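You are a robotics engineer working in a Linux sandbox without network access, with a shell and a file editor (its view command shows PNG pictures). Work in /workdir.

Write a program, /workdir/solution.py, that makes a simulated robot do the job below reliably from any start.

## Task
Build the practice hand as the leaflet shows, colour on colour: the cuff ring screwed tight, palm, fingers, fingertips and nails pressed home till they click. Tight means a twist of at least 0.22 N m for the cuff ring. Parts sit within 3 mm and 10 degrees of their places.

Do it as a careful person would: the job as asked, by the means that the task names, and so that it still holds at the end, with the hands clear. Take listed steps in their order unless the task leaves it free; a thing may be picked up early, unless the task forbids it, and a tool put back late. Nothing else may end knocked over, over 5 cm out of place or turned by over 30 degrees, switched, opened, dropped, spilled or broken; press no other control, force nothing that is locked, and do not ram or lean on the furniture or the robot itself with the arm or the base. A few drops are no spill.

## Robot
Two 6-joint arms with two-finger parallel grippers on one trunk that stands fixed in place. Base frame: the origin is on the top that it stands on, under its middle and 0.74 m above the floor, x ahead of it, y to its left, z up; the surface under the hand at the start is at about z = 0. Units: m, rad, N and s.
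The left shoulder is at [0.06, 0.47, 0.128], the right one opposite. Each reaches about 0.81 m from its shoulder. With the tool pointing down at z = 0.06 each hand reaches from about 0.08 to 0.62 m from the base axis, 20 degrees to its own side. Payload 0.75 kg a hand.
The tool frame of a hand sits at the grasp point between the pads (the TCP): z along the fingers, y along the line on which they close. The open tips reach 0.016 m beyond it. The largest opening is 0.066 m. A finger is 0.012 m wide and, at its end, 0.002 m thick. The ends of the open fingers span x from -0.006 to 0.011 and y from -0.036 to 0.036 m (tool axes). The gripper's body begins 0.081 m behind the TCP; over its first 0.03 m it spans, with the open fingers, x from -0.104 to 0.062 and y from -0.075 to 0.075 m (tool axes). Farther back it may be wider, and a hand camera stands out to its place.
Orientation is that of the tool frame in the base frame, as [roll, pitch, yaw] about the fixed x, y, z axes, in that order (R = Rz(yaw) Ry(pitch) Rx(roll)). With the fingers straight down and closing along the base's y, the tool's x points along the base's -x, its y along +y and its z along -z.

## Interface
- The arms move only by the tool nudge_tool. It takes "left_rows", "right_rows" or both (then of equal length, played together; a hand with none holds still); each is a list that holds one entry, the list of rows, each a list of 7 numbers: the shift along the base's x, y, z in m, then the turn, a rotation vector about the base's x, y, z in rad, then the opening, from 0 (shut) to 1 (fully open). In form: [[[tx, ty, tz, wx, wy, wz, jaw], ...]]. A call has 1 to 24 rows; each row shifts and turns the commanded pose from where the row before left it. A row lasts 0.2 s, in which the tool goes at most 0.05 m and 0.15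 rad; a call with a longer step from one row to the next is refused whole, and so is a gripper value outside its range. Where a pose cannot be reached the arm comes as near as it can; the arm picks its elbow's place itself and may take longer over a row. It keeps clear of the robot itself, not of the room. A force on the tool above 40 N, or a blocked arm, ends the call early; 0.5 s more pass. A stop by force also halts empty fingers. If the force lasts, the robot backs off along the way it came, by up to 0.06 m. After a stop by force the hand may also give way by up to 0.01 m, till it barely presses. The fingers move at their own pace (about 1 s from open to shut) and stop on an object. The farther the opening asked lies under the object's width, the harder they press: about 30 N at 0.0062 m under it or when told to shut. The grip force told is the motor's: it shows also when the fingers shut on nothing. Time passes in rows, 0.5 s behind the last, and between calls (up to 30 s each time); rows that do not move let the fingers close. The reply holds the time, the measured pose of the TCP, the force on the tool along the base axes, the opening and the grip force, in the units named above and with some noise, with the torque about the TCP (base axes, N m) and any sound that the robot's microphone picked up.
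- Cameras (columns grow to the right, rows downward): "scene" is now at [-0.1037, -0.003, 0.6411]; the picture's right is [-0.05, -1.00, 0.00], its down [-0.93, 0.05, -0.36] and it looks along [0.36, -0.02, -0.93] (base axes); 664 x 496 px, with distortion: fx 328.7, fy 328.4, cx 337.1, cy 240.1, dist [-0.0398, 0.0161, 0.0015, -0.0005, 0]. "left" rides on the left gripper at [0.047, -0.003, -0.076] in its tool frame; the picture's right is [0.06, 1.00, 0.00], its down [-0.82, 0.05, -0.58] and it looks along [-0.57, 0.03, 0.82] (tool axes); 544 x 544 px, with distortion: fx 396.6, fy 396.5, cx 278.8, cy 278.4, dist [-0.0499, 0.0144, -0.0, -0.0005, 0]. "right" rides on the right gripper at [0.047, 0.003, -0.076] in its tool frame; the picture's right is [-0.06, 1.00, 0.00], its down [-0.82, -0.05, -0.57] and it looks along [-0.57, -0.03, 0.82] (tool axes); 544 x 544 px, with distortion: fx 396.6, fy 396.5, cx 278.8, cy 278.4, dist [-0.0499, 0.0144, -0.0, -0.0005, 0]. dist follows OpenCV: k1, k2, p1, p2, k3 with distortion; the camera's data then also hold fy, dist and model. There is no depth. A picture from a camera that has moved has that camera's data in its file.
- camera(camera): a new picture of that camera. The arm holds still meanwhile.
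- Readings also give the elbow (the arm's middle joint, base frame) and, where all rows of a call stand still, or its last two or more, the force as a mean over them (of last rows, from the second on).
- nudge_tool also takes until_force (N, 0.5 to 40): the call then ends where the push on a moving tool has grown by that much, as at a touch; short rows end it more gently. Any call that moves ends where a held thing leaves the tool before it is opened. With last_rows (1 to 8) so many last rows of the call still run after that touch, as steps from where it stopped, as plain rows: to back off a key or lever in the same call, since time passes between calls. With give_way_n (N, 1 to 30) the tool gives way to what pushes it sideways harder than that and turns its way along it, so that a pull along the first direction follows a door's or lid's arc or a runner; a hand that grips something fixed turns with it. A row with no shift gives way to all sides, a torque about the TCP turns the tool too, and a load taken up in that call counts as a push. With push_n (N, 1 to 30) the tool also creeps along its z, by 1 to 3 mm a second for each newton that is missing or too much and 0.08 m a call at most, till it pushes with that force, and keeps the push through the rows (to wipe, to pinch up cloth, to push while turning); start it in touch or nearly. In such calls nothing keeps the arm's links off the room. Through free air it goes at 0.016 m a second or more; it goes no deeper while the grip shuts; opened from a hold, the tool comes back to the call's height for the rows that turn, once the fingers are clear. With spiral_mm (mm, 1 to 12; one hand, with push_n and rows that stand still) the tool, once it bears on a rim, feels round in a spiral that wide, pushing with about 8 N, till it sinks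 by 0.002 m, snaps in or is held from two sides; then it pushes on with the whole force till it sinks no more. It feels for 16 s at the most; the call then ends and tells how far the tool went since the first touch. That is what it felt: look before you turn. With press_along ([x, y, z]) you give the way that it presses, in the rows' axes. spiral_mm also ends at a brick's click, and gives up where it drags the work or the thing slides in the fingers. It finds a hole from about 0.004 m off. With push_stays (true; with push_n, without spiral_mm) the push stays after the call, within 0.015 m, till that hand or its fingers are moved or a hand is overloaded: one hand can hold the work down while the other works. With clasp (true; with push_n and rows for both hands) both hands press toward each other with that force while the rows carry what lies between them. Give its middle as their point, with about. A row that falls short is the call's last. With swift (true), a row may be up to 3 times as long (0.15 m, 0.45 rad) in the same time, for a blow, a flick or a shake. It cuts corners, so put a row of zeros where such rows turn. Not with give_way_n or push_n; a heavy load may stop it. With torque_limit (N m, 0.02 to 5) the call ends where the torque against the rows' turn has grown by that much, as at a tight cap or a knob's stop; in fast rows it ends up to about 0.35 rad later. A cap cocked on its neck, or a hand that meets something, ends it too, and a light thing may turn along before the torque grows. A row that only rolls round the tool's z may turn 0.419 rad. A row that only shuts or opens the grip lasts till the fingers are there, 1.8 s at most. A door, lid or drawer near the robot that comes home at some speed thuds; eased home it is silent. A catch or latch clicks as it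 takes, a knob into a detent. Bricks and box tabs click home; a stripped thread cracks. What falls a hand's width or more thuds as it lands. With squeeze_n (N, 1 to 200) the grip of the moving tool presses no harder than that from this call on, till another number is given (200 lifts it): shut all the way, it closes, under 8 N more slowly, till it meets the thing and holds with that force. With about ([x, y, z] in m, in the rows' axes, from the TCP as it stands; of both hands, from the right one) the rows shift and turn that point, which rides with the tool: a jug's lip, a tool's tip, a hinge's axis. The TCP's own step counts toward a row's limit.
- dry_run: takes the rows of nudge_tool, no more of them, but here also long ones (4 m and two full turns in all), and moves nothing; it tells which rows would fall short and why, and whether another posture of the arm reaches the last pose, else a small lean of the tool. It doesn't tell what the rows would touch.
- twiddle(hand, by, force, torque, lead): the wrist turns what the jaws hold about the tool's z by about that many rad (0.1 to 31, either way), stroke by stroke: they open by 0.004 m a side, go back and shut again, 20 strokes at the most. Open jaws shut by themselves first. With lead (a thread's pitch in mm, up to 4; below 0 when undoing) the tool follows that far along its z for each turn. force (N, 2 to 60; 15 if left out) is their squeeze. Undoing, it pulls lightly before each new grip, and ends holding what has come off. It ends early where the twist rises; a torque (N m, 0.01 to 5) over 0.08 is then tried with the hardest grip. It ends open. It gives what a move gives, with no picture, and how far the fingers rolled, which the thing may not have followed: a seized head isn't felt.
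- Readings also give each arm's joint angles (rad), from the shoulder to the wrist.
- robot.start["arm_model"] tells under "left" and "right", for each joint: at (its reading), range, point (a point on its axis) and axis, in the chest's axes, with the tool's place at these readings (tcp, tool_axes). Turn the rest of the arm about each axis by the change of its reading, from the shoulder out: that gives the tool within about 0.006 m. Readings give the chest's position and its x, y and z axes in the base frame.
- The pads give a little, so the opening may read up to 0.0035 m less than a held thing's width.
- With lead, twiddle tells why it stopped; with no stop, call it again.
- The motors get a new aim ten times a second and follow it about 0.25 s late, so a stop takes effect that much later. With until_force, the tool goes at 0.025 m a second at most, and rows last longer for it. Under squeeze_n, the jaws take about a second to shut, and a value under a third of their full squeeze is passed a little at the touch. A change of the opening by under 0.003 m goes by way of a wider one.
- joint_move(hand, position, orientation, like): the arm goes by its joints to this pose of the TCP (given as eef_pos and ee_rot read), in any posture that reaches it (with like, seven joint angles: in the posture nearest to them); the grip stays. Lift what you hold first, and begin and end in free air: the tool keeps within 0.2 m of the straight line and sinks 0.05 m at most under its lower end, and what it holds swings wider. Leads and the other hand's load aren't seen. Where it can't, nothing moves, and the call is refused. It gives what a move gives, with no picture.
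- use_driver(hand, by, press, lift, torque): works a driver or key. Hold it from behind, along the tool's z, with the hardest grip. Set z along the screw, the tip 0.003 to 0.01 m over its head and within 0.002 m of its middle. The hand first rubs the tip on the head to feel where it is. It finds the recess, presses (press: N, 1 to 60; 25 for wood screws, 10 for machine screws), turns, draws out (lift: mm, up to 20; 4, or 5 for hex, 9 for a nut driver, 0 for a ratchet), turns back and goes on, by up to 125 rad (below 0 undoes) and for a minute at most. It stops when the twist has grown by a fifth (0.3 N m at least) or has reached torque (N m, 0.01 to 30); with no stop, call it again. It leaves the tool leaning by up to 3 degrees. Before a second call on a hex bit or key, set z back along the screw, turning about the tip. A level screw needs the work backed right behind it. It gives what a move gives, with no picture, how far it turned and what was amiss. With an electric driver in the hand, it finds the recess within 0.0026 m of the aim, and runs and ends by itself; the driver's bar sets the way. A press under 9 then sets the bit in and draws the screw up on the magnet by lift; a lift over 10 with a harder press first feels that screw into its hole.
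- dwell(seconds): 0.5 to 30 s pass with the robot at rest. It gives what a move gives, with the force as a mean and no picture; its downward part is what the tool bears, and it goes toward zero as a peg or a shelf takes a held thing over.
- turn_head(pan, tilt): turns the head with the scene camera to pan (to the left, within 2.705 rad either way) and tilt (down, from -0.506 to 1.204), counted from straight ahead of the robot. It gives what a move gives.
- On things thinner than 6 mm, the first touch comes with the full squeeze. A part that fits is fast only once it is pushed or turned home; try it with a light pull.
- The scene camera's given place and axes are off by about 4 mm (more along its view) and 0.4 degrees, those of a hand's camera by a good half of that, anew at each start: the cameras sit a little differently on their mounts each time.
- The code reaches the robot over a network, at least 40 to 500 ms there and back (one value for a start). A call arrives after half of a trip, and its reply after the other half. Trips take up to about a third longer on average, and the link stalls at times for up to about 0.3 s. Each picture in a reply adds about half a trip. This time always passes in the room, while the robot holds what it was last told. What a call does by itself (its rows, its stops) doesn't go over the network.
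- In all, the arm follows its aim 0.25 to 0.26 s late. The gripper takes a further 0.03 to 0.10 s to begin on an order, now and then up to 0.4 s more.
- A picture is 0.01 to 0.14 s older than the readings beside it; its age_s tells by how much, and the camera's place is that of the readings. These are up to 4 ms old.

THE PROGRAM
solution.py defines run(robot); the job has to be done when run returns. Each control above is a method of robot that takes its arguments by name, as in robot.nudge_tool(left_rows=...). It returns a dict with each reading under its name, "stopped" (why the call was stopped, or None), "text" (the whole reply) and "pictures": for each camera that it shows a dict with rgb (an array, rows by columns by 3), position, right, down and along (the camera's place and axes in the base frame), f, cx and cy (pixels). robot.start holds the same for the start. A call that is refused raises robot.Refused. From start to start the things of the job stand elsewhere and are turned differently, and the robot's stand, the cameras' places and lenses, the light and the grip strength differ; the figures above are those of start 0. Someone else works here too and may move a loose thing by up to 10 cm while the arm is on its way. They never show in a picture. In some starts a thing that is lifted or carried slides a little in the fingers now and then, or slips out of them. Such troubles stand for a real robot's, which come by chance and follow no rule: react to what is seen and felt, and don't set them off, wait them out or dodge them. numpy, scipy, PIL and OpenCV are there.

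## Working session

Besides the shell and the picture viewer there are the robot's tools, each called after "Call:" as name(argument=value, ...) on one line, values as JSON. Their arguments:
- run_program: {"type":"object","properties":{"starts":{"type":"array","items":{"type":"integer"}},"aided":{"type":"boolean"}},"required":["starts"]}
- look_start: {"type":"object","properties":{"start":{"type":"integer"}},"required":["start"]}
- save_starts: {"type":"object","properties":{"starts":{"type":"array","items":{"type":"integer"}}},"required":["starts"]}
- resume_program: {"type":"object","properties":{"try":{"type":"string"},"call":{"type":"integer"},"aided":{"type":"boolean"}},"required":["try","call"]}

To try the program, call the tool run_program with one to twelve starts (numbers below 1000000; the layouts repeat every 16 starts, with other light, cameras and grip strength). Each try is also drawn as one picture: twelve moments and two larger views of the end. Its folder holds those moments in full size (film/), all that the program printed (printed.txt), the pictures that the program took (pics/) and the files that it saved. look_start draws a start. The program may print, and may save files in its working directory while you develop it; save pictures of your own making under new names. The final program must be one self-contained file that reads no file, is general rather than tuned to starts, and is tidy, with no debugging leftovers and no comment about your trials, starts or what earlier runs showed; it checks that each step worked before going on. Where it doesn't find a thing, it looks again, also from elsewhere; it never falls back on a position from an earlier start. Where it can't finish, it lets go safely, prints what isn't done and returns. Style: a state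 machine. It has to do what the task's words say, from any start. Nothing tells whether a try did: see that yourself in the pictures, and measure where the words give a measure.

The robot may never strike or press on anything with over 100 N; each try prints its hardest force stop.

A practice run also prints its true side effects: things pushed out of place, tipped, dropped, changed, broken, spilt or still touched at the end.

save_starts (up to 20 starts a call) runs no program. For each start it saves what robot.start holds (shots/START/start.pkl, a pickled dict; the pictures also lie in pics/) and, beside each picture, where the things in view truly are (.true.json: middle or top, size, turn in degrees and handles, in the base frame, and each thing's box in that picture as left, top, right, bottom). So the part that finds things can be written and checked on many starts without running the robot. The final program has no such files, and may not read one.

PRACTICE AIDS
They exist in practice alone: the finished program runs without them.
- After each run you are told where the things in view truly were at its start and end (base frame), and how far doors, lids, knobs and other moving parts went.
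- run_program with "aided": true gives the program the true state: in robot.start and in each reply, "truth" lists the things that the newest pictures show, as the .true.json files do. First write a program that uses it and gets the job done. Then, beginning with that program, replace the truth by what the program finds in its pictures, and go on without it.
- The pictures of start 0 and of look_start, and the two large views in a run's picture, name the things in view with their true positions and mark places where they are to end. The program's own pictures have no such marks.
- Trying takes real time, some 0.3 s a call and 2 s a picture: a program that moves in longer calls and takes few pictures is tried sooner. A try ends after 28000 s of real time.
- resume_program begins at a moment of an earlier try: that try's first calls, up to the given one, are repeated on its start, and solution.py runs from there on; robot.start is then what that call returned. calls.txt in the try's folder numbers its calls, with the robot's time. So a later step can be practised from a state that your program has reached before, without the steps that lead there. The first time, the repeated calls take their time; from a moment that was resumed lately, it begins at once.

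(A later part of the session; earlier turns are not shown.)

```bash
cd /workdir; cat src/l_job.py; cat dev.py; cat dim.json | tr -d ' \n' | cut -c1-4000
```

```text
# ---------------------------------------------------------------- the state machine

State = Enum("State", "READY SURVEY CHOOSE TURN_BASE SCREW APPROACH GRASP CARRY PUT PRESS LET_GO RECOVER INSPECT FINISH END")
PATIENCE = 8            # setbacks that one step may have
HOPELESS = 90           # the cost from which a move leads nowhere


class Job:
    """Each state is a method that gives the next state. Trouble in any of them leads to RECOVER."""

    def __init__(self, robot):
        self.world = World(robot)
        self.surveyor, self.planner = Survey(self.world), Planner(self.world)
        self.turning, self.handling = Turning(self.world, self.planner), None
        self.task, self.setbacks, self.doubted = "finding the parts", Counter(), []
        self.base_goal, self.strokes, self.screwed, self.tight = None, 0, 0.0, False
        self.pressed = Counter()

    def run(self):
        state = State.READY
        while state is not State.END:
            try:
                state = getattr(self, state.name.lower())()
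            except (Trouble, self.world.robot.Refused) as trouble:
                state = self.set_back(trouble, state)

    def set_back(self, trouble, state):
        print(f"{self.task}: {trouble}")
        self.setbacks[self.task] += 1
        if isinstance(trouble, Lost):
            self.doubted.append(trouble.thing)
        if self.handling:
            self.planner.failures.append((self.handling.thing.name, self.handling.move))
        if self.setbacks[self.task] > PATIENCE + 3:
            return State.END if state is State.FINISH else State.FINISH
        return State.RECOVER

    def ready(self):
        for arm in self.world.arms:
            self.world.find_jaws(arm)
            arm.sync()
        self.world.strangers = [(pose([0.3, 0, 0.06]), (0.25, 0.36, 0.06), 0)]
        return State.SURVEY

    def survey(self):
        self.surveyor.run(self.doubted)
        self.doubted = []
        return State.CHOOSE

    def choose(self):
        world, planner, self.handling = self.world, self.planner, None
        if not world.is_seated("ring"):
            self.screwed, self.tight = 0.0, False
        elif not self.tight:
            return State.SCREW
        names = next(filter(None, ([name for name in step if not world.is_seated(name)] for step in STEPS)), None)
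        if names is None:
            return State.PRESS if world.clicks_owed > 0 and sum(self.pressed.values()) < 7 else State.INSPECT
        if names == ["wrist"] and self.base_is_amiss():
            return State.TURN_BASE
        found = [name for name in names if name in world.things]
        if not found:
            self.task = f"finding the {names[0]}"
            self.setbacks[self.task] += 3
            return State.SURVEY if self.setbacks[self.task] < PATIENCE else State.FINISH
        options, base = [], world["base"].place
        for name in planner.order(names, base, {name: planner.fetching(name, base) for name in names})[1]:
            if name in found and all(move.cost > 12 for _, move in options):
                options.append((name, planner.move(world[name], planner.taking(world[name]))))
        name, move = min(options, key=lambda option: option[1].cost)
        self.task = f"the {name}"
        if move.cost > HOPELESS:
            self.doubted.append(world[name])
            self.setbacks[self.task] += 2
            raise Unreachable("no hand can bring it to its place")
        self.handling = Handling(world, world[name], move)
        return State.APPROACH

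    def base_is_amiss(self):
        """Whether the base should first be turned so that the hands reach all its places well."""
        world = self.world
        if self.base_goal is None or norm((self.base_goal - world["base"].place)[:3, 3]) > 0.05:
            self.base_goal = self.planner.place_for_base()
        step = gap(self.base_goal, world["base"].place)
        return self.strokes < 6 and (abs(step[5]) > 8 * DEG or norm(step[:3]) > 0.02)

    def turn_base(self):
        self.task, self.strokes = "the base", self.strokes + 1
        self.turning.move_base(self.base_goal)
        return State.CHOOSE

    def screw(self):
        world, self.task = self.world, "the ring"
        turned, tight = self.turning.screw(2 * np.pi)
        self.screwed += turned
        if tight and self.screwed < 1.2 * np.pi:
            self.screwed += self.turning.screw(-self.screwed - 0.5)[0]
            raise Trouble("it went on askew")
        if not tight and self.screwed > 10 * np.pi:
            self.screwed = 0.0
            raise Lost(world["ring"])
        rest = 0 if tight else max(RING_REST - PITCH * self.screwed / (2 * np.pi), 0)
        world.put("ring", shifted(seat_of("ring")[1], rest * UP), UNSCREWED, world["base"])
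        if tight:
            self.tight = True
            world.put("wrist", seat_of("wrist")[1], SEATED * (2, 2, 1, 1, 1, 4), world["base"])
            find_again(world, self.turning.arm, [world["ring"], world["wrist"]], STANDING)
        return State.CHOOSE

    def approach(self):
        if self.handling.approach():
            return State.GRASP
        self.setbacks[self.task] += 0.5
        return State.CHOOSE if self.setbacks[self.task] < PATIENCE else State.FINISH

    def grasp(self):
        self.handling.grasp()
        if not self.handling.lift():
            self.plan_anew(direct=True)
        return State.CARRY

    def plan_anew(self, direct):
        handling = self.handling
        move = self.planner.move(handling.thing, self.planner.holding(handling.thing, handling.move), direct)
        if np.isinf(move.cost):
            raise Unreachable("there is no place for it")
        handling.move = move

    def carry(self):
        self.handling.carry()
        return State.PUT

    def put(self):
        if self.handling.move.on is None:
            self.handling.set_down()
        else:
            self.handling.insert()
        return State.LET_GO

    def press(self):
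        """A click is missing: each nail in turn is pressed again, and with it all that carries it."""
        name = min(STEPS[-1], key=lambda name: self.pressed[name])
        self.task, self.pressed[name] = f"the {name}", self.pressed[name] + 1
        move = self.planner.pressing(self.world[name])
        if move.cost > HOPELESS:
            return State.CHOOSE
        self.handling = Handling(self.world, self.world[name], move)
        self.handling.approach()
        self.handling.grasp()
        self.handling.prick_ears()
        self.handling.press_home()
        return State.LET_GO

    def let_go(self):
        self.handling.let_go()
        if self.handling.move.final:
            print(f"{self.task} is in place")
        else:
            self.setbacks[self.task] += 1
        return State.CHOOSE if self.setbacks[self.task] < PATIENCE else State.FINISH

    def recover(self):
        """Puts down what is still held, frees the hands and takes stock."""
        world, handling = self.world, self.handling
        if handling and handling.arm.held:
            if handling.still_holds() and not handling.aborted:
                handling.abort()
                self.plan_anew(direct=False)
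                return State.CARRY
            handling.abandon()
        self.handling = None
        for arm in world.arms:
            withdraw(world, arm)
        return State.SURVEY if self.setbacks[self.task] < PATIENCE else State.FINISH

    def inspect(self):
        """A nail at its place shows that all under it still holds, too."""
        self.task = "the last look"
        for name in STEPS[-1]:
            if not self.surveyor.confirm(self.world[name]):
                self.doubted += self.world[name].chain()
        if self.doubted:
            raise Trouble("something has come off")
        return State.FINISH

    def finish(self):
        undone = [name for name in PARTS if not self.world.is_seated(name)]
        undone += ["screwing the ring tight"] * (not self.tight) + ["a part has not clicked"] * (self.world.clicks_owed > 0)
        print("Not done: " + ", ".join(undone) if undone else "The hand is built.")
        self.task = "clearing the hands"
        self.setbacks[self.task] += 2 * PATIENCE
        if self.handling and self.handling.arm.held:
            self.handling.abandon()
        for arm in self.world.arms:
            withdraw(self.world, arm)
            park(self.world, arm)
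        return State.END


def run(robot):
    Job(robot).run()
"""loads the src pieces into one namespace, with development helpers"""
import glob,pickle,json,os,sys,time
def _load():
    g=globals()
    if not os.path.exists('/workdir/src/a_size.py'): g['DIM']=json.load(open('/workdir/dim.json'))
    for f in sorted(glob.glob('/workdir/src/[a-z]_*.py')): exec(compile(open(f).read(),f,'exec'),g)
_load()
np.set_printoptions(precision=2,suppress=True,linewidth=220)
from PIL import Image
U=np.array([1e3]*3+[57.3]*3)
def overlay(view,bodies,r=None,centre=None,size=400,label='',flip=True):
    d=Drawing(view,bodies); e=d.edges(2.5)
    im=np.clip(view.rgb,0,255).astype(np.uint8)
    if centre is None: centre=view.size/2
    if r is None: r=view.size.max()/2
    s=size/(2*r); M=np.array([[s,0,size/2-s*centre[0]],[0,s,size/2-s*centre[1]]])
    if flip: M=np.array([[-s,0,size/2+s*centre[0]],[0,-s,size/2+s*centre[1]]])
    im=cv2.warpAffine(im,M,(size,size),flags=cv2.INTER_CUBIC)
    if e is not None and len(e['uv']):
        off,sc=find_edges(view,e,2)
        for uv,o,c in zip(e['uv']@M[:,:2].T+M[:,2],off,sc):
            cv2.circle(im,tuple(int(x) for x in np.round(uv*4)),3,(0,255,0) if c>.15 and abs(o)<1 else (255,0,255),-1,cv2.LINE_AA,2)
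    cv2.putText(im,label,(2,12),0,0.42,(255,255,0),1,cv2.LINE_AA)
    return im
def grid(ims,out='/workdir/v/m.png',cols=5):
    ims=list(ims); cols=min(cols,len(ims)); ims+= [np.zeros_like(ims[0])]*(-len(ims)%cols)
    Image.fromarray(np.vstack([np.hstack(ims[i:i+cols]) for i in range(0,len(ims),cols)])).save(out)
def myname(n):
    for k in ('base','wrist','ring','palm'):
        if k in n: return k
    if 'board' in n or n=='leaflet': return n
    return n.split('-')[0].split()[0]+(' nail' if 'nail' in n else ' tip' if 'tip' in n else ' finger')
def true_pose(t):
    s=shape_of(myname(t['name'])); R=rot_z(t['yaw']*DEG); m=s.middle.copy(); m[2]=0
    return pose(np.r_[t['centre'][:2],t['foot_top_z'][0]+(0.006 if 'nail tip' in t['name'] else 0)]-R@m,R)
def layout(start):
    T={}
    for f in glob.glob(f'/workdir/shots/{start%16}/pics/*.true.json'):
        d=json.load(open(f)); T.update({myname(x['name']):x for x in (d if isinstance(d,list) else d['things'])})
    return T
class Tap:
    """stands in for the robot: counts calls, keeps truth and prints unusual text"""
    def __init__(s,robot): s.r=robot; s.start=robot.start; s.Refused=robot.Refused; s.n=0; s.pics=0; s.truth={}; s.note(robot.start); s.clock=0
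    def note(s,r): s.now={myname(t['name']):t for t in r.get('truth',[])}; s.truth.update({myname(t['name']):t for t in r.get('truth',[])}); s.clock=r.get('clock',getattr(s,'clock',0))
    def __getattr__(s,k):
        def f(**kw):
            if s.n>s.__dict__.get('limit',1e9): raise Stop()
            r=getattr(s.r,k)(**kw); s.n+=1; s.pics+=k=='camera'; s.note(r)
            extra=[l for l in r['text'].split('\n') if l and not l.startswith(('clock','left_','right_','chest','head pan','left joints allow','right joints allow','picture','The picture','stops so far'))]
            if k not in('camera',) and extra: print('   [%d %s]'%(s.n,k),*dict.fromkeys(x.replace('; the commanded pose is now the measured one','; RESET') for x in extra))
            return r
        return f
class Fixed:
    def __init__(s): s.T=np.eye(4)
def shot(s): return pickle.load(open(f'/workdir/shots/{s}/start.pkl','rb'))
def scene_view(pic): return View(pic,Fixed(),camera_pose(pic))
class Dummy:
    def __init__(s,start): s.start=start
def keep(view):
    """a view, frozen, small enough to store"""
    import copy
    v=copy.copy(view); v.masks={}; v.carrier=Fixed(); v.carrier.T=view.carrier.T.copy(); v.rgb=np.clip(view.rgb*200,0,65535).astype(np.uint16); return v
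def thaw(v):
    v.rgb=v.rgb.astype(np.float32)/200 if v.rgb.dtype==np.uint16 else v.rgb; return v
def lying_pose(t,roll=0.):
    n=myname(t['name']); s=shape_of(n); R=rot_z(t['yaw']*DEG)@rot_x(t['tilt']*DEG)@rot_z(roll*(n!='palm'))
    return pose(np.array(t['centre'])-R@s.middle,R)
def quiet(): sys.stdout=open('log.txt','w',buffering=1)
Fixed.chain=lambda s:[s]
Fixed.place=property(lambda s:s.T)
def errors(w,truth):
    out=[]
    for n,t in w.things.items():
        if n in truth and n!='leaflet':
            x=truth[n]; e=(t.middle-x['centre'])*1e3; dy=wrap(heading(t.place[:3,0])-x['yaw']*DEG)/DEG*(n!='ring')
            if x['tilt']>30: dy=0
            out.append((n,e.round(1).tolist(),round(float(dy)),round(tilt_of(t.place)/DEG-x['tilt'])))
    return out
def spy():
    """logs looks and keeps small overlays"""
    look=World.look
    def wrapped(w,view,subjects=(),**k):
        t0=time.time(); arm=view.carrier; before=arm.T; rel=[inv(arm.T)@s.place for s in subjects]
        ok=look(w,view,subjects,**k)
        if subjects:
            print('  look %d %s %s'%(w.robot.n,arm.side[0],'ok' if ok else 'FAIL'),*['|%s m%.2f n%d d%s'%(s.name,s.match,s.seen,np.round(gap(s.place,arm.T@x)*U,1).tolist()) for s,x in zip(subjects,rel)])
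            s=subjects[-1]; d=norm(s.middle-view.T[:3,3]); r=float(np.clip(396*.75*norm(s.shape.high-s.shape.low)/d,110,280))
            m=[(b,b.mute,b.match,b.seen) for b in list(w.things.values())]
            for b in subjects: b.mute=False
            im=overlay(view,w.in_sight(view)+[arm.jaws],r=r,centre=view.project(s.middle)[0],size=380,label='%d %s %s'%(w.robot.n,s.name,'' if ok else 'FAIL'))
            Image.fromarray(im).save('o_%04d.jpg'%w.robot.n,quality=88)
        return ok
    World.look=wrapped
    g=globals(); rec=g['recognise']; rs=g['respin']
    def recognise(w,view,around,blob,names):
        t0=time.time(); x=rec(w,view,around,blob,names); print('  recognise',w.robot.n,blob.point,'%.3f'%blob.size,x and (x.name,round(float(x.score),2),round(tilt_of(x.T)/DEG)),'%.1fs'%(time.time()-t0)); return x
    def respin(w,view,thing):
        x=rs(w,view,thing)
        if x is not None: print('  RESPIN',w.robot.n,thing.name,gap(x,thing.place)*U)
        return x
    g['recognise']=recognise; g['respin']=respin
    sp=g['slid_pose']
    def slid_pose(w,view,thing):
        x=sp(w,view,thing)
        if x is not None: print('  SLID',w.robot.n,thing.name,(gap(x,thing.T)*U).round(1).tolist())
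        return x
    g['slid_pose']=slid_pose
def dump(w,name):
    r=w.robot; hold=[w,w.head]+w.arms
    for x in hold: x.robot=None
    pickle.dump((w,r.n,r.truth),open(name,'wb'))
    for x in hold: x.robot=r
def sheet(run,first=0,count=24,cols=6,size=300,pick=None):
    F=sorted(glob.glob(f'/workdir/runs/{run}*/o_*.jpg')); F=[f for f in F if (int(f[-8:-4]) in pick if pick else int(f[-8:-4])>=first)][:count]
    grid([np.array(Image.open(f).resize((size,size),Image.LANCZOS)) for f in F],cols=cols)
def trace():
    """logs the states and the details of inserting"""
    g=globals()
    for st in State:
        n=st.name.lower()
        if hasattr(Job,n):
            def wrap_(fn,n):
                def f(job):
                    h=job.handling; t0=time.time()
                    print('#%d %s %s %s'%(job.world.robot.n,n.upper(),job.task,desc(h.move) if h and n in('approach','carry') else ''))
                    if n in('choose',): checkpoint(job)
                    return fn(job)
                return f
            setattr(Job,n,wrap_(getattr(Job,n),n))
    def after(cls,n,text):
        fn=getattr(cls,n)
        def f(s,*a,**k):
            r=fn(s,*a,**k); t=text(s,r,*a)
            if t: print('   ',n,t)
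            return r
        setattr(cls,n,f)
    def off(h): return '%d off %s F %s w%.1f'%(h.world.robot.n,np.round(gap(inv(h.goal)@h.thing.place,np.eye(4))*U,1).tolist(),h.arm.force.round().tolist(),h.arm.width*1e3)
    for n in ('lower','press','draw_out'): after(Handling,n,lambda h,r,*a:off(h))
    after(Handling,'lift',lambda h,r:'%s in hand %s w%.1f'%(r,np.round(gap(h.thing.T,inv(h.move.hold.pose))*U,1).tolist(),h.arm.width*1e3))
    after(Arm,'settle',lambda a,r,T,p,*_:'%d %s'%(a.robot.n,np.round((carry(a.T,p)-carry(T,p))*1e3,1).tolist()))
    after(Arm,'roll',lambda a,r,x,*_:'%d %s by %.0f q6 %.0f Tz %.2f F %s z %.1f'%(a.robot.n,r,x/DEG,a.q[5]/DEG,a.torque[2],a.force.round().tolist(),a.T[2,3]*1e3))
    after(Turning,'screw',lambda s,r,*a:'%.0f %s %s'%(r[0]/DEG,r[1],truth_of(s.world,'ring','base')))
    after(Turning,'move_base',lambda s,r,goal:'left %s %s'%(gap(goal,s.world['base'].place)*U,truth_of(s.world,'base')))
    after(Handling,'let_go',lambda h,r:true_off(h.world,h.thing.name))
    after(Survey,'run',lambda s,r,*a:'missing %s bad %s'%(s.missing(),[e for e in errors(s.world,s.world.robot.truth) if norm(e[1])>7 or abs(e[2])>8 or abs(e[3])>8]))
def truth_of(w,*names): return [(n,t['centre'],t['yaw'],t['tilt'],t['foot_top_z']) for n in names for t in [w.robot.truth.get(n)] if t]
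def true_off(w,n):
    T=w.robot.truth
    if n not in T or 'base' not in T: return 'no truth'
    return 'TRUE %s %s tilt %s'%(n,np.round(gap(inv(true_pose(T['base'])@goal_of(n))@true_pose(T[n]),np.eye(4))*U)[[0,1,2,5]].tolist(),T[n]['tilt'])
def desc(m):
    R=m.hold.pose[:3,:3]; return '%s %.1f L%d b%d%s'%(m.arm.side[0],m.cost,round(np.arccos(np.clip(-R[2,2],-1,1))/DEG)*(1 if R[2,0]<1e-6 else -1),round(heading(-R[:,1])/DEG+90)%360,'' if m.final else ' ->(%.2f,%.2f)'%tuple(m.goal[:2,3]))
def checkpoint(job,kind='cp',more=()):
    w=job.world; r=w.robot; hold=[w,w.head]+w.arms; bodies=list(w.things.values())+[a.jaws for a in w.arms]; shapes=[b.shape for b in bodies]
    for x in hold: x.robot=None
    for b in bodies: b.shape=None
    try: pickle.dump((job,r.n,r.truth,*more),open('%s_%04d.pkl'%(kind,r.n),'wb'))
    finally:
        for x in hold: x.robot=r
        for b,s in zip(bodies,shapes): b.shape=s
def revive(w):
    w.dress(); w.__dict__.setdefault('ghosts',{})
    for a in w.arms: a.jaws.shape=jaws_shape(a.width)
    return w
def snaps(job):
    """keeps the state before each hand picture"""
    picture=Arm.picture
    def f(arm):
        v=picture(arm); r=job.world.robot; checkpoint(job,'sn',(arm.side,r.now,sys._getframe(1).f_code.co_name)); return v
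    Arm.picture=f
def snap(run,n):
    from ts import pic
    run=glob.glob(f'/workdir/runs/{run}')[0]; job,n,_,side,now,who=pickle.load(open(f'{run}/sn_{n:04d}.pkl','rb')); w=revive(job.world); a=w.arms[side=='right']
    w.robot=Dummy(None); w.robot.n=n; w.robot.truth=now
    return job,w,View(pic(run,n,''),a,a.eye),now,who
def restore(robot,run,n):
    job,n,truth=pickle.load(open(glob.glob(f'/workdir/runs/{run}*/cp_{n:04d}.pkl')[0],'rb')); w=job.world; r=Tap(robot); r.n=n; r.truth=truth
    for x in [w,w.head]+w.arms: x.robot=r
    revive(w); return job
class Stop(Exception): pass
def drive(robot,resume=None,until=None,calls=4000,choose=None):
    """runs the job with logging; until: a part after which to stop"""
    import traceback
    quiet(); spy(); trace(); t0=time.time(); msg=''
    job=restore(robot,*resume) if resume else Job(Tap(robot)); r=job.world.robot; r.limit=r.n+calls; snaps(job)
    Job.choose0=choose or Job.choose
    Job.choose=lambda s:(_ for _ in ()).throw(Stop()) if until and all(s.world.is_seated(n) for n in until) else Job.choose0(s)
    if resume: Job.ready=lambda s: State.CHOOSE
    try: job.run()
    except Stop: msg='stopped'
    except Exception as e: traceback.print_exc(file=sys.stdout); msg=repr(e)
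    sys.stdout=sys.__stdout__
    print(msg,'seated',sum(job.world.is_seated(n) for n in PARTS),'owed',job.world.clicks_owed,'tight',job.tight,dict(job.setbacks),r.n,'calls',round(time.time()-t0),'s')
{"base":[59.8,13,24.6,26],"basepeg":[16.8,10.5,12,12,1.5],"wrist":[24.3,4,19.9,18.5,19.6,16.4,20,15.8,36],"wristpeg":[16.8,10.5,12,13,1.5],"ring":[28.8,11,28.4,21.1,15],"peg":[8.4,5.25,6,9,1.2],"band":[3,4],"palmbody":[[0,-19.8,22.1,15.9],[12,-22.1,23.3,16.9],[20,-26.5,28.5,16.3],[32,-33.0,34.8,15.3],[50,-39.7,42.5,14.0],[70,-41.2,46.4,12.6],[82,-41.4,47.6,11.0]],"palmthumb":[[11.7,-26.1,-15.9,1.2],[17,-50.4,-15.2,7.8],[22,-65.6,-16.7,10.2],[28,-73.2,-22.6,12.6],[35,-76.2,-35.2,12.7],[42,-76.2,-49.6,9.7]],"redstub":[-64.5,50,11.1],"yellowstub":[-33,96,9.8],"greenstub":[-9,100,10.1],"bluestub":[15,96,9.5],"purplestub":[37.5,88,8.9],"fingerprofile":[[0.1,1.03,-0.0,1.0],[0.2,1.03,-0.01,1.0],[0.3,1.02,0.03,0.99],[0.4,1.0,0.12,0.97],[0.45,0.98,0.25,0.95],[0.5,0.96,0.38,0.93],[0.6,1.01,0.58,0.98],[0.7,1.03,0.79,1.0],[0.8,1.02,0.95,0.99],[0.9,1.01,1.0,0.98]],"redfinger":[10.93,10.31,-5,28],"yellowfinger":[9.41,8.92,-4,40],"greenfinger":[9.72,9.23,-1,45],"bluefinger":[9.16,8.69,2,42],"purplefinger":[8.51,8.13,5,31],"tip":[0.92,0.32,7.16,1.85],"redtip":[10.3,9.95,21,36,3.1,4.7],"yellowtip":[8.94,8.57,25,40,2.6,4.3],"greentip":[9.17,8.79,28,43,2.8,4.4],"bluetip":[8.63,8.29,26,41,2.6,4.4],"purpletip":[8.07,7.73,21,36,2.4,4.0],"nail":[1.15,0.98],"nailprofile":[[0.0,0.64,0.19],[2.0,0.87,-0.12],[4.5,1.02,-0.01],[9.0,1.04,-0.06],[13.0,1.01,-0.02],[17.0,0.96,0.01],[22.0,0.87,0.08],[26.0,0.72,0.11],[28.5,0.43,0.15],[29.01,0.2,0.27]],"rednail":[16.62,5.71],"yellownail":[14.37,4.73],"greennail":[14.98,5.08],"bluenail":[13.99,4.77],"purplenail":[13.01,4.36],"board":[249.6,109.2,10],"nailboard":[48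,-34,17.7],"fingerboard":[48,32],"jaw":[[15.6,-2.6,7.3,0,1.8],[-10,-11.7,12.5,2.5,12.8],[-50,-26.1,21,6.6,29.6]],"boardpeg":[7.3,4.5,5.1,6.2,-0.1],"palmpeg":[8,32.5,16.8,10.5,11.5,10.5,1.8],"leaflet":[424,302,30],"tab":[6.5,2.3,6.5,1.4],"backing":[[0,0.92],[7.7,0.98],[12,0.76]],"nailblock":[19.6,13.6,-0.3,7.4,2.7]}
```

```bash
cd /workdir; cat src/j_survey.py; cat ex_nail.py; cat lg.py | head -40; cat t.py; cat t2.py; cat ov.py
```

```text
# ---------------------------------------------------------------- surveying the table

SURE = 0.75             # the score from which a part counts as recognised
ROUGHLY = np.array([0.011, 0.011, 0.0002, 0.15 * DEG, 0.15 * DEG, 3 * DEG])
IN_SLOT = np.array([0.0003, 0.0003, 0.0002, 1.5 * DEG, 1 * DEG, 2 * DEG])


def laid(T, z):
    """T stood upright at this height."""
    return pose([T[0, 3], T[1, 3], z], rot_z(heading(T[:3, 0])))


def resting_spread(T):
    return STANDING if tilt_of(T) < 0.2 else LYING


class Survey:
    """The scene camera shows where something stands; a hand's camera then tells what it is."""

    def __init__(self, world):
        self.world, self.glances = world, []

    def missing(self, but=()):
        return [name for name in PARTS if name not in self.world.things and kind_of(name) not in but]

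    def glance(self, point, distance, shun=(), **options):
        """A close look, from another side than the last looks at that spot."""
        before = [bearing for spot, bearing in self.glances if norm(spot - point) < 0.025][-2:]
        view = look_at(self.world, point, distance, shun=[*before, *shun], **options)
        self.glances.append((point, heading(view.T[:3, 2])))
        return view

    def overview(self):
        """The scene camera's picture, with the arms out of its way."""
        for arm in sorted(self.world.arms, key=lambda arm: -abs(arm.T[1, 3])):
            park(self.world, arm)
        return self.world.head.picture()

    def run(self, doubted=()):
        """Things may be moved meanwhile, so it goes on till a new overview shows nothing new."""
        if self.world.table is None:
            self.lay_out()
        for again in range(4):
            scene = self.overview()
            if self.check(scene, () if again else doubted) and not self.missing():
                break
            self.find_nails()
            self.follow_up(lambda: self.blobs(scene))
            if again == 2:
                self.sweep()
        self.blobs(scene)

    def lay_out(self):
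        """Finds the boards, the leaflet and the base. Both arms then agree with the scene camera on the base."""
        world = self.world
        seen = self.place_boards(self.overview(), ROUGHLY)
        found = self.find_base(seen)
        scene = self.overview()
        if not found or norm(self.slabs(scene)["base"][:3, 3] - seen[:3, 3]) > 0.007:
            world.forget(world["base"])
            for arm in world.arms:
                arm.unlearn()
            raise Trouble("the base is not where the scene camera showed it")
        world.head.T = shifted(world.head.T, world["base"].place[:3, 3] - seen[:3, 3])
        self.place_boards(scene, STANDING)
        slots = carry(world["nail board"].place, [slot_of(k)[:3, 3] for k in range(5)])
        self.follow_up(lambda: [blob for blob in self.blobs(scene) if blob.size > 0.04
                                or norm(slots - blob.point).min() > 0.03], ("nail",))
        self.align(scene)
        self.find_nails()

    def place_boards(self, scene, spread):
        T, score = find_leaflet(scene)
        if score > 0.5:
            self.world.put("leaflet", T, spread)
        slabs = self.slabs(scene)
        for name in ("nail board", "finger board"):
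            self.world.put(name, slabs[name], spread)
        self.blobs(scene)
        return slabs["base"]

    def slabs(self, scene):
        first, second, base = (T for T, _ in find_slabs(scene, self.world))
        return dict(zip(("nail board", "finger board", "base"), (*tell_boards(scene, (first, second)), base)))

    def align(self, scene):
        """Corrects the scene camera by the things now known, and notes how far the table surely reaches."""
        world = self.world
        bodies = [Body(thing.shape, thing.place) for thing in world.things.values() if thing.name in PARTS + ["base"]]
        fit(scene, bodies, [world.head], covariance([0.005] * 3 + [0.5 * DEG] * 3), (5, 4, 3, 2, 2))
        self.place_boards(scene, STANDING / 2)
        corners = [point for thing in world.things.values() for point in carry(thing.place, thing.shape.points)
                   if point[2] < 0.015] + [arm.shoulder + (0.1, 0, 0) for arm in world.arms]
        world.table = cv2.convexHull(np.array(corners, np.float32)[:, :2].copy())

    def check(self, scene, doubted):
        """Looks again at whatever does not seem to be where it was. True if nothing has moved."""
        world, slabs, calm = self.world, self.slabs(scene), True
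        moved = [name for name, T in slabs.items() if norm(T[:3, 3] - world[name].place[:3, 3]) > 0.012]
        for name in set(moved) - {"base"}:
            world.put(name, slabs[name], ROUGHLY)
        self.blobs(scene)
        if ("base" in moved or world["base"] in doubted) and not self.confirm(world["base"]):
            if not self.find_base(pose(slabs["base"][:3, 3], world["base"].place[:3, :3])):
                raise Trouble("the base is not to be seen")
            return False
        things = list(world.things.values())
        drawing, colourful = Drawing(scene, things), traits(scene.rgb)[1] > 0.16
        owner = np.where(np.isin(drawing.stuff, (WHITE, ANY)), -1, drawing.body)[drawing.ranks]
        for k, thing in enumerate(things):
            faded = (owner == k).sum() > 20 and colourful[owner == k].mean() < 0.4
            if thing.name in PARTS and thing in world.things.values() and (faded or thing in doubted) and not world.is_fast(thing):
                if not self.confirm(thing):
                    world.forget(thing)
                    calm = False
        return calm

    def confirm(self, thing):
        """Whether a close look shows the thing at about its place."""
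        world = self.world
        for _ in range(3):
            view = self.glance(thing.middle, viewing_distance(thing), leave_out=world.riders(thing))
            world.belief.loosen(thing.chain()[-1], STANDING / 2)
            if recheck(world, view, thing, STANDING)[0] and (thing.kind == "nail" or thing.match > thing.least_match + 0.08):
                return True
        return False

    def find_base(self, T):
        world = self.world
        found = self.find_turn(world.put("base", T, ROUGHLY * (1, 1, 1, 1, 1, 4)), [[arm] for arm in world.arms], 0)
        world.base_home = world["base"].place[:3, 3]
        return found

    def find_turn(self, thing, arms=(), agreed=1):
        """Looks at an upright thing from one side after another, till two looks agree on how it is turned."""
        world = self.world
        for chosen in [*arms] + [world.arms] * 4:
            try:
                view = self.glance(thing.middle, viewing_distance(thing), arms=chosen, leave_out=world.riders(thing))
            except Unreachable:
                continue
            world.belief.loosen(thing, STANDING * (0.2, 0.2, 0, 0, 0, 2))
            shows, as_thought = recheck(world, view, thing, STANDING)
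            agreed = shows * (agreed * as_thought + 1)
            if agreed == 2:
                return True
        return False

    def blobs(self, view):
        """The colourful patches that nothing known explains. Until they are known they are kept clear of."""
        world = self.world
        blobs = find_blobs(view, [thing for thing in world.things.values() if thing.name in PARTS + ["leaflet"]])
        known = Obstacles([post(0, 0, 0.01, 0, 0.01)] + [block for thing in world.things.values() if thing.name in PARTS
                                                        for block in blocks_of(thing.shape, thing.place)])
        world.strangers = [post(*blob.point[:2], *((0.025, 0, 0.06) if blob.length < 0.075 else (0.07, 0, 0.115)))
                           for blob in blobs if self.missing() or known.room(blob.point[None, None], 0, 0.05)[0] > 0.03]
        return blobs

    def follow_up(self, blobs_now, but=()):
        """Examines the blobs, the nearest first and each at most twice, till no part is missing."""
        examined = []
        while self.missing(but):
            def effort(blob):
                tries = sum(norm(point - blob.point) < 0.015 for point in examined)
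                return tries + min(norm(blob.point - arm.T[:3, 3]) + 0.3 * is_parked(arm) for arm in self.world.arms)

            blob = min(blobs_now(), key=effort, default=None)
            if blob is None or effort(blob) >= 2:
                return
            examined.append(blob.point)
            try:
                self.examine(blob)
            except Unreachable:
                continue

    def examine(self, seen):
        world = self.world
        view = self.glance(seen.point + UP * 0.25 * max(seen.length - 0.05, 0), np.clip(2.2 * seen.length, 0.15, 0.24))
        world.look(view)
        around = world.backdrop(view)
        blobs = [blob for blob in find_blobs(view, [body for body in around if body.shape.stuff[0] != DARK])
                 if norm(blob.point - seen.point) < 0.04 + blob.size]
        for blob in sorted(blobs, key=lambda blob: norm(blob.point - seen.point) - blob.size)[:2]:
            guess = recognise(world, view, around, blob, self.missing())
            if guess and guess.score > SURE and self.note(view, guess):
                return

    def note(self, view, guess):
        world, upright = self.world, tilt_of(guess.T) < 0.2
        T = laid(guess.T, ground_under(world, guess.T[:3, 3])) if upright else guess.T
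        grounds = [ground_under(world, T[:3, 3] + 0.015 * level(a)) for a in SPINS]
        thing = world.put(guess.name, T, resting_spread(T) + np.eye(6)[2] * 0.6 * np.ptp(grounds))
        if not recheck(world, view, thing, resting_spread(T))[0]:
            world.forget(thing)
            return False
        if upright and thing.kind == "tip":
            self.find_turn(thing)
        return True

    def find_nails(self):
        """Looks which nail stands in each slot of the board."""
        world, board = self.world, self.world["nail board"]
        for k in [2, 1, 0, 3, 4] * 2:
            names = [name for name in self.missing() if kind_of(name) == "nail"]
            if not names or any(norm(nail.T[:3, 3] - slot_of(k)[:3, 3]) < 0.01 for nail in world.riders(board)):
                continue
            point, along = carry(board.place @ slot_of(k), (0, 0, 0.015)), heading(board.place[:3, 0])
            view = self.glance(point, 0.15, shun=(along, along + np.pi))
            around, best = world.backdrop(view), (0.9 * SURE, None, None)
            for name in names:
                for T in slot_of(k) @ pose(turn=rot_z(np.array([0, np.pi]))):
                    nail = Body(shape_of(name, ("tab",)), board.place @ T)
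                    shift, _ = slide(view, around + [nail], [nail], 60)
                    moved = shifted(nail.T, view.on_plane(view.project(point) + shift, point[2])[0] - point)
                    guess = try_poses(view, around, name, [moved], nail.shape)[0]
                    score = guess.score - (norm(guess.T[:3, 3] - nail.T[:3, 3]) / 0.04) ** 2
                    best = max(best, (score, name, T), key=lambda entry: entry[0])
            if best[1]:
                nail = world.put(best[1], best[2], IN_SLOT, board)
                world.belief.loosen(board, STANDING / 3)
                if not world.look(view, [nail]):
                    world.forget(nail)

    def sweep(self):
        """Searches with the hands' cameras where the scene camera does not see."""
        world = self.world
        for y in (0.0, -0.16, -0.32, 0.16, 0.32):
            for x in (0.1, 0.24, 0.38):
                if not self.missing():
                    return
                try:
                    view = self.glance(np.array([x, y, 0.0]), 0.27)
                except Unreachable:
                    continue
                known = [body for body in world.backdrop(view) if body.shape.stuff[0] != DARK]
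                blobs = [blob for blob in find_blobs(view, known) if norm(blob.point[:2] - (x, y)) < 0.14]
                self.follow_up(lambda: blobs)


def viewing_distance(thing):
    return np.clip(2.2 * (thing.shape.high - thing.shape.low).max(), 0.14, 0.22)
import dev
from dev import *
rng=np.random.default_rng(1)
def choose(job):
    world,planner=job.world,job.planner; job.handling=None
    k=job.__dict__.setdefault('k',0); job.k+=1
    if k>=12: raise Stop()
    name=STEPS[-1][(k*2)%5]; job.task=f'the {name} {k}'
    if name not in world.things or tilt_of(world[name].place)>.5 or world[name].on is None: return State.CHOOSE
    thing=world[name]; holds=holds_of(name); planner.failures=[]
    cost=planner.taking(thing)-holds.cost+np.where((holds.lean>-13)&(holds.lean<41),0,99)+2*rng.random(len(holds.cost))
    a,k=np.unravel_index(cost.argmin(),cost.shape)
    if cost.min()>10: return State.CHOOSE
    job.handling=Handling(world,thing,Move(cost.min(),world.arms[a],holds[k],world['nail board'],thing.T.copy(),False))
    return State.APPROACH
def see_held(self,view):
    world,thing=self.world,self.thing
    world.belief.loosen(thing,about_pads(thing.T,CREPT))
    if self.arm.width<.001: raise Lost(thing)
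    world.look(view,[thing],alone=True)
def carry_(job):
    h=job.handling
    if not h.aborted:
        for q in (PARKED+(0.9*(-1 if h.arm.side=='left' else 1),0.3,0,0,-0.5,1.0),PARKED):
            try: travel(job.world,h.arm,q)
            except Unreachable: continue
            h.see_held(h.arm.picture())
    h.carry(); return State.PUT
def go(robot):
    Handling.see_held=see_held; Job.carry=carry_; dev.GRIPPED[:]=[.0006,.0015,.0009,3*DEG,2*DEG,4*DEG]
    dev.drive(robot,calls=480,choose=choose)
"""lg.py RUN [from to] [-v]: a compact view of a log"""
import sys,re,glob
a=[x for x in sys.argv[1:] if x[0]!='-']; v='-v' in sys.argv; b='-b' in sys.argv
lo,hi=(int(a[1]),int(a[2])) if len(a)>2 else (0,99999); n=0
for l in open(glob.glob(f'/workdir/runs/{a[0]}/log.txt')[0]):
    m=re.match(r'(?:#|  look |  recognise |  RESPIN |  SLID |   \[|    (?:settle|lower|press|draw_out|roll) )(\d+)',l)
    if m: n=int(m.group(1))
    if not lo<=n<=hi: continue
    l=re.sub(r' ?stops so far: \d+, the hardest at \d+ N','',l.rstrip())
    if re.match(r'   \[\d+ \w+\]$',l): continue
    if not v:
        if re.match(r'#\d+ (CHOOSE|GRASP|CARRY|PUT|LET_GO|SURVEY)|  recognise|    roll|    settle|    screw|    press|.* is in place|   \[\d+ nudge_tool\] heard: snap$',l): continue
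        if l.startswith('  look') and ('FAIL' not in l or b): continue
        if l.startswith('    run missing [] bad []'): continue
        if b and re.match(r'    (lower|draw_out|lift True|move_base)',l): continue
        if l.startswith('  look'): l=l.split(' d[')[0]
    print(re.sub(r'-0\.0\b|(?<=\d)\.0\b',lambda m:'0' if m.group(0)[0]=='-' else '',l).replace(', ',',').replace('; the commanded pose is now the measured one','')[:170])
from dev import *
import dev
rows=[]
for run in sorted(glob.glob('runs/033_*'))[int(sys.argv[1])::2]:
    for f in sorted(glob.glob(run+'/sn_*.pkl')):
        n=int(f[-8:-4]); job,_,_,side,now,who=pickle.load(open(f,'rb')); a=job.world.arms[side=='right']
        if a.held is None: prev=None; continue
        if not(who in('lift','carry_') or prev!='aim'): continue
        prev=who
        job,w,view,now,who=snap(run[5:],n); t=view.carrier.held; h=job.handling
        lean=int(desc(h.move).split()[2][1:])
        around=w.backdrop(view,[t]); across=np.array([0,1.,0])
        def tried(shift,turn,spread,reaches):
            body=Body(t.shape,pose(PADS+shift,rot(turn*DEG))@pose(-PADS)@t.T,t.on)
            loose,prior=[t.on,body],block_diag(1e-12*np.eye(6),about_pads(body.T,spread)); starts=[t.on.T,body.T]
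            line_up(view,around+[body],loose,prior,[body]); fit(view,around+[body],loose,prior,reaches,starts)
            return body.match,body.seen,overlap(view,around+[body],body),coverage(view,around+[body],body,PAINT[t.colour]),gap(body.T,t.T)*U
        z=np.zeros(3); a0=tried(z,z,np.array([.001,.0015,.001,3*DEG,2*DEG,4*DEG]),(8,6,4,3,2,2))
        al=[tried(-d*t.T[:3,2],x*across,np.array([.0015,.001,.0015,4*DEG,4*DEG,5*DEG]),(8,6,4,3,2,2)) for d in (0,.004,.008) for x in (-10,0,10)]
        b=max(al,key=lambda r:r[0]+r[2])
        print(run[9:],n,t.name,'L%d'%lean,who,'w%.1f'%(view.carrier.width*1e3),'m%.2f n%d o%.2f c%.2f'%a0[:4],a0[4].round().astype(int),'| m%.2f n%d o%.2f c%.2f'%b[:4],b[4].round().astype(int),'gain %.2f'%(b[0]+b[2]-a0[0]-a0[2]),flush=True)
from tp import *
g0=dev.grips_of
def grips(name):
    r=g0(name)
    if kind_of(name)=='nail':
        r=[r[0],((0,-1.8,21),.9*DIM[name][0],14,(9,27),{-62:1,-55:1,-48:1,48:1,55:1,62:1})]
    return r
dev.grips_of=grips
def crowd(name,other):
    holds=holds_of(name); blocks=Obstacles(blocks_of(shape_of(other),goal_of(other)))
    if other==seat_of(name)[0]: return np.full(len(holds.lean),PLENTY)
    return np.min([blocks.hand_room(T,[holds.width,holds.width+.004]) for T in way_to_seat(goal_of(name)@holds.poses,'nail')[::3]],0)
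dev.crowding=crowd
for r in sorted(glob.glob('runs/03[12]*')):
    c=sorted(glob.glob(r+'/cp_*'))[-1]
    w=loadw(c)
    if not w.is_seated('palm'): continue
    B=w['base'].place
    for n in PARTS:
        p,T=seat_of(n); w.put(n,T,SEATED,w[p])
    P=Planner(w); print(r,B[:2,3],round(heading(B[:3,0])/DEG),end=' ')
    for n in STEPS[-1]:
        h=dev.holds_of(n); sp=[P.space(a,[n,seat_of(n)[0]]) for a in w.arms]
        c=P.reaching(n,B,sp,h.width>.005)-h.poor_view
        front=(w[n].place@h.poses)[:,:3,2]@B[:3,1]>0
        print(n[0],'%.0f/%.0f'%(c[:,front].min(),c[:,~front].min()),end='  ')
    print()
"""ov.py RUN:n,n,n ... [-c cols] [-s size]: overlays of several runs in one sheet; a leading r shows the raw picture"""
from dev import *
from ts import pic
a=sys.argv[1:]; opt=lambda k,d:int(a[a.index(k)+1]) if k in a else d
size=opt('-s',380); ims=[]
for x in a:
    if ':' not in x: continue
    run,ns=x.split(':')
    for n in ns.split(','):
        if n[0]=='r': ims.append(np.array(Image.fromarray(pic('runs/'+run,int(n[1:]),'')['rgb'][::-1,::-1,:3].copy()).resize((size,size),Image.LANCZOS)))
        else:
            F=[f for f in sorted(glob.glob(f'runs/{run}/o_*.jpg')) if int(f[-8:-4])>=int(n)]
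            ims.append(np.array(Image.open(F[0]).resize((size,size),Image.LANCZOS)))
grid(ims,cols=opt('-c',5))
```

```bash
cd /workdir; cat ed.py; cat st.py; cat tp.py
```

```text
def edit(p,*pairs):
    p='/workdir/'+p; s=open(p).read()
    for a,b in pairs:
        if isinstance(a,tuple):
            i=s.index(a[0]); j=s.index(a[1],i) if a[1] else len(s); s=s[:i]+b+s[j:]; continue
        assert s.count(a)==1,(p,s.count(a),a[:60])
        s=s.replace(a,b)
    open(p,'w').write(s)
"""st.py RUNGLOB: the offsets at each insertion attempt"""
import sys,re,glob
for f in sorted(glob.glob(f'/workdir/runs/{sys.argv[1]}*/log.txt')):
    L=open(f).read().split('\n'); cur=None; out=[]
    for l in L:
        m=re.match(r'#(\d+) CARRY the (.*?) ([lr]) [\d.]+ (L\S+ b\d+)( ->)?',l)
        if m: cur=None if m[5] or not re.search(sys.argv[2],m[2]) else [m[1],m[2],m[3],m[4]]; out+=[cur]*(cur is not None)
        if cur is None: continue
        m=re.match(r'    (lower|press) \d+ off \[(.*?)\]',l)
        if m: cur.append(m[1][0]+'('+','.join(m[2].split(', ')[:3])+')')
        m=re.search(r'heard: (.*)',l)
        if m: cur.append(m[1].upper())
        if re.match(r'#\d+ (CHOOSE|RECOVER)',l): cur=None
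    print(f.split('/')[-2])
    for o in out: print('  ',' '.join(o)[:330])
"""offline planner test on saved worlds"""
from dev import *
import dev
def worlds():
    W={}
    for f in sorted(glob.glob('runs/02[68]*/world.pkl')): W[int(f.split('start')[1].split('/')[0])%16]=f
    for r in sorted(glob.glob('runs/0[3-9]*')):
        c=sorted(glob.glob(r+'/cp_*'))
        if c and int(c[0][-8:-4])<200: W[int(r.split('start')[1])%16]=c[0]
    return W
def loadw(f):
    w=pickle.load(open(f,'rb'))[0]; w=getattr(w,'world',w)
    for a in w.arms: a.refusals=[]; a.q=PARKED.copy(); a.T=a.pose_at(a.q)
    if w.base_home is None: w.base_home=w['base'].place[:3,3]
    return revive(w)
if __name__=='__main__':
  W=worlds()
  for k in map(int,sys.argv[1:]):
    if k not in W: continue
    w=loadw(W[k]); P=Planner(w); t0=time.time(); B=P.place_for_base()
    print('==',k,'base',w['base'].place[:2,3],round(heading(w['base'].place[:3,0])/DEG),'->',B[:2,3],round(heading(B[:3,0])/DEG),'%.0fs'%(time.time()-t0),end=' ')
    w['base'].T=B; out=[]; tot=0
    for step in STEPS:
        left=[n for n in step if n in w.things]
        while left:
            name=P.order(left,B,{n:P.fetching(n,B) for n in left})[1][0]; t=w[name]
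            for k in range(4):
                m=P.move(t,P.taking(t)); tot+=m.cost*(k==0)
                if m.cost>2.5 or k: out.append(name+':'+desc(m))
                if m.final or not np.isfinite(m.cost): break
                w.put(name,m.goal,STANDING,m.on)
            p,T=seat_of(name); w.put(name,T,SEATED,w[p]); left.remove(name)
    print('sum %.1f'%tot); print('    ',' | '.join(out),flush=True)
```

```bash
cd /workdir; cp -r src old/src_0500; python3 st.py '032*' nail | cut -c1-260; grep -n "CHOOSE" runs/032_start4/log.txt | tail -12; ls runs/032_start4 | grep cp_ | tr '\n' ' '
```

```text
032_start10
   712 blue nail r L24 b0 l(1.3,0.5,3.7) SNAP p(0.3,-0.1,-0.5) p(0.3,-0.1,-0.5)
   744 purple nail r L24 b0
   824 purple nail r L24 b0
   859 green nail r L24 b0
   894 green nail r L-24 b180
   929 green nail r L24 b0 l(1.1,0.0,3.7) p(-1.6,-0.0,1.5) SNAP p(-4.5,-0.5,-1.7)
   1080 yellow nail r L16 b0 SNAP l(0.4,0.1,1.9) p(0.4,0.1,1.9)
   1110 red nail r L16 b0 l(0.4,-0.1,1.4) SNAP p(0.2,-0.2,-0.1)
032_start12
032_start14
   686 purple nail r L16 b180 l(-0.1,0.3,7.6) p(2.7,-0.2,4.4) SNAP p(4.1,-1.0,1.0)
   803 green nail r L24 b180 SNAP l(-0.4,0.4,-0.2) p(-0.4,0.4,-0.2)
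   832 blue nail r L16 b180 l(-0.4,0.9,3.7) SNAP p(0.4,0.9,0.1) p(0.4,0.9,0.1)
032_start15
   804 purple nail r L32 b180 SNAP l(-1.7,-0.1,-0.3) p(-1.7,-0.1,-0.3)
   832 yellow nail r L24 b180 l(-0.0,0.4,6.9) p(3.0,-0.3,4.5) SNAP p(3.9,-0.6,1.6)
   872 blue nail r L24 b180 l(-0.8,1.3,-0.1) SNAP p(-0.1,0.9,-2.1)
   901 green nail r L24 b180 l(-0.9,0.4,1.6) SNAP p(-0.2,0.6,-1.0)
   933 red nail r L16 b0 SNAP l(0.5,0.5,0.8) p(0.5,0.5,0.8)
032_start2
   637 green nail l L16 b0 SNAP l(0.3,-0.3,-0.4) p(0.3,-0.3,-0.4)
   667 purple nail l L16 b180 l(0.5,-0.0,6.1) p(1.6,0.1,4.0) SNAP p(4.5,1.2,1.1)
   699 blue nail l L16 b180 l(-0.5,0.9,2.2) SNAP p(0.2,0.2,-0.8)
   731 yellow nail l L24 b0 l(-0.3,-1.3,4.9) p(-3.9,-0.6,4.8) l(0.3,0.7,3.0) SNAP p(-1.0,0.8,-0.5)
   773 red nail l L16 b0 l(0.1,-0.8,2.9) SNAP p(-0.0,-0.1,-2.4)
032_start4
   668 purple nail r L8 b0 l(0.2,0.5,4.7) p(-0.0,-1.1,2.8) SNAP p(-2.4,-2.9,-1.8)
   702 blue nail r L24 b0 l(0.6,1.3,3.6) p(0.2,0.8,0.9) SNAP p(-3.6,-1.7,-4.0)
   742 green nail r L24 b0 l(0.7,-0.2,3.2) p(0.6,-0.7,1.4) SNAP p(-3.4,-2.5,-3.9)
   777 yellow nail r L24 b0 l(0.5,-0.5,2.9) p(-7.9,-1.8,-1.9) SNAP l(1.8,-0.7,5.7) p(-4.3,0.5,4.6) p(-10.2,0.2,3.3) l(0.7,-1.2,4.5) p(-4.4,-1.8,3.1) p(-9.3,-3.4,1.3) l(1.7,-0.3,3.9) p(-1.8,-1.6,3.2) p(-6.4,-2.4,2.4) l(-0.4,0.7,0.1) p(-2.0,-3.5,-0.7) l(2.5,0.8,
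   950 red nail r L24 b0 l(0.4,-0.1,2.0) SNAP p(-4.1,-1.3,-3.2)
032_start6
   704 blue nail r L24 b0 SNAP l(0.2,1.1,0.6) p(0.2,1.1,0.6)
   732 purple nail r L24 b0 SNAP l(0.2,0.5,2.1) p(0.2,0.5,2.1)
   787 green nail r L24 b0 l(0.2,0.5,4.5) p(-1.7,0.4,2.5) p(-7.4,0.8,-1.2)
   1137 red nail r L16 b0
032_start8
   829 blue nail r L24 b0 SNAP l(0.5,0.9,0.1) p(0.5,0.9,0.1)
   856 purple nail r L24 b0 l(0.6,0.2,2.0) SNAP p(-0.9,-0.2,-0.9)
   886 green nail r L24 b0 l(1.2,0.8,0.8) SNAP p(-0.1,0.1,0.4)
   917 yellow nail r L8 b0 l(0.7,0.4,2.6) SNAP p(0.7,-0.1,-2.9)
   957 red nail r L16 b0 l(0.8,0.5,0.4) SNAP p(0.6,0.4,-1.1)
370:#524 CHOOSE the blue tip 
393:#552 CHOOSE the green tip 
420:#591 CHOOSE the yellow tip 
448:#630 CHOOSE the red tip 
460:#645 CHOOSE the purple nail 
469:#655 CHOOSE the purple nail 
494:#690 CHOOSE the purple nail 
520:#727 CHOOSE the blue nail 
551:#765 CHOOSE the green nail 
667:#937 CHOOSE the yellow nail 
690:#970 CHOOSE the red nail 
697:#980 CHOOSE the yellow nail 
cp_0076.pkl cp_0091.pkl cp_0118.pkl cp_0155.pkl cp_0177.pkl cp_0201.pkl cp_0225.pkl cp_0252.pkl cp_0288.pkl cp_0320.pkl cp_0348.pkl cp_0378.pkl cp_0410.pkl cp_0436.pkl cp_0463.pkl cp_0491.pkl cp_0524.pkl cp_0552.pkl cp_0591.pkl cp_0630.pkl cp_0645.pkl cp_0655.pkl cp_0690.pkl cp_0727.pkl cp_0765.pkl cp_0937.pkl cp_0970.pkl cp_0980.pkl 
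```

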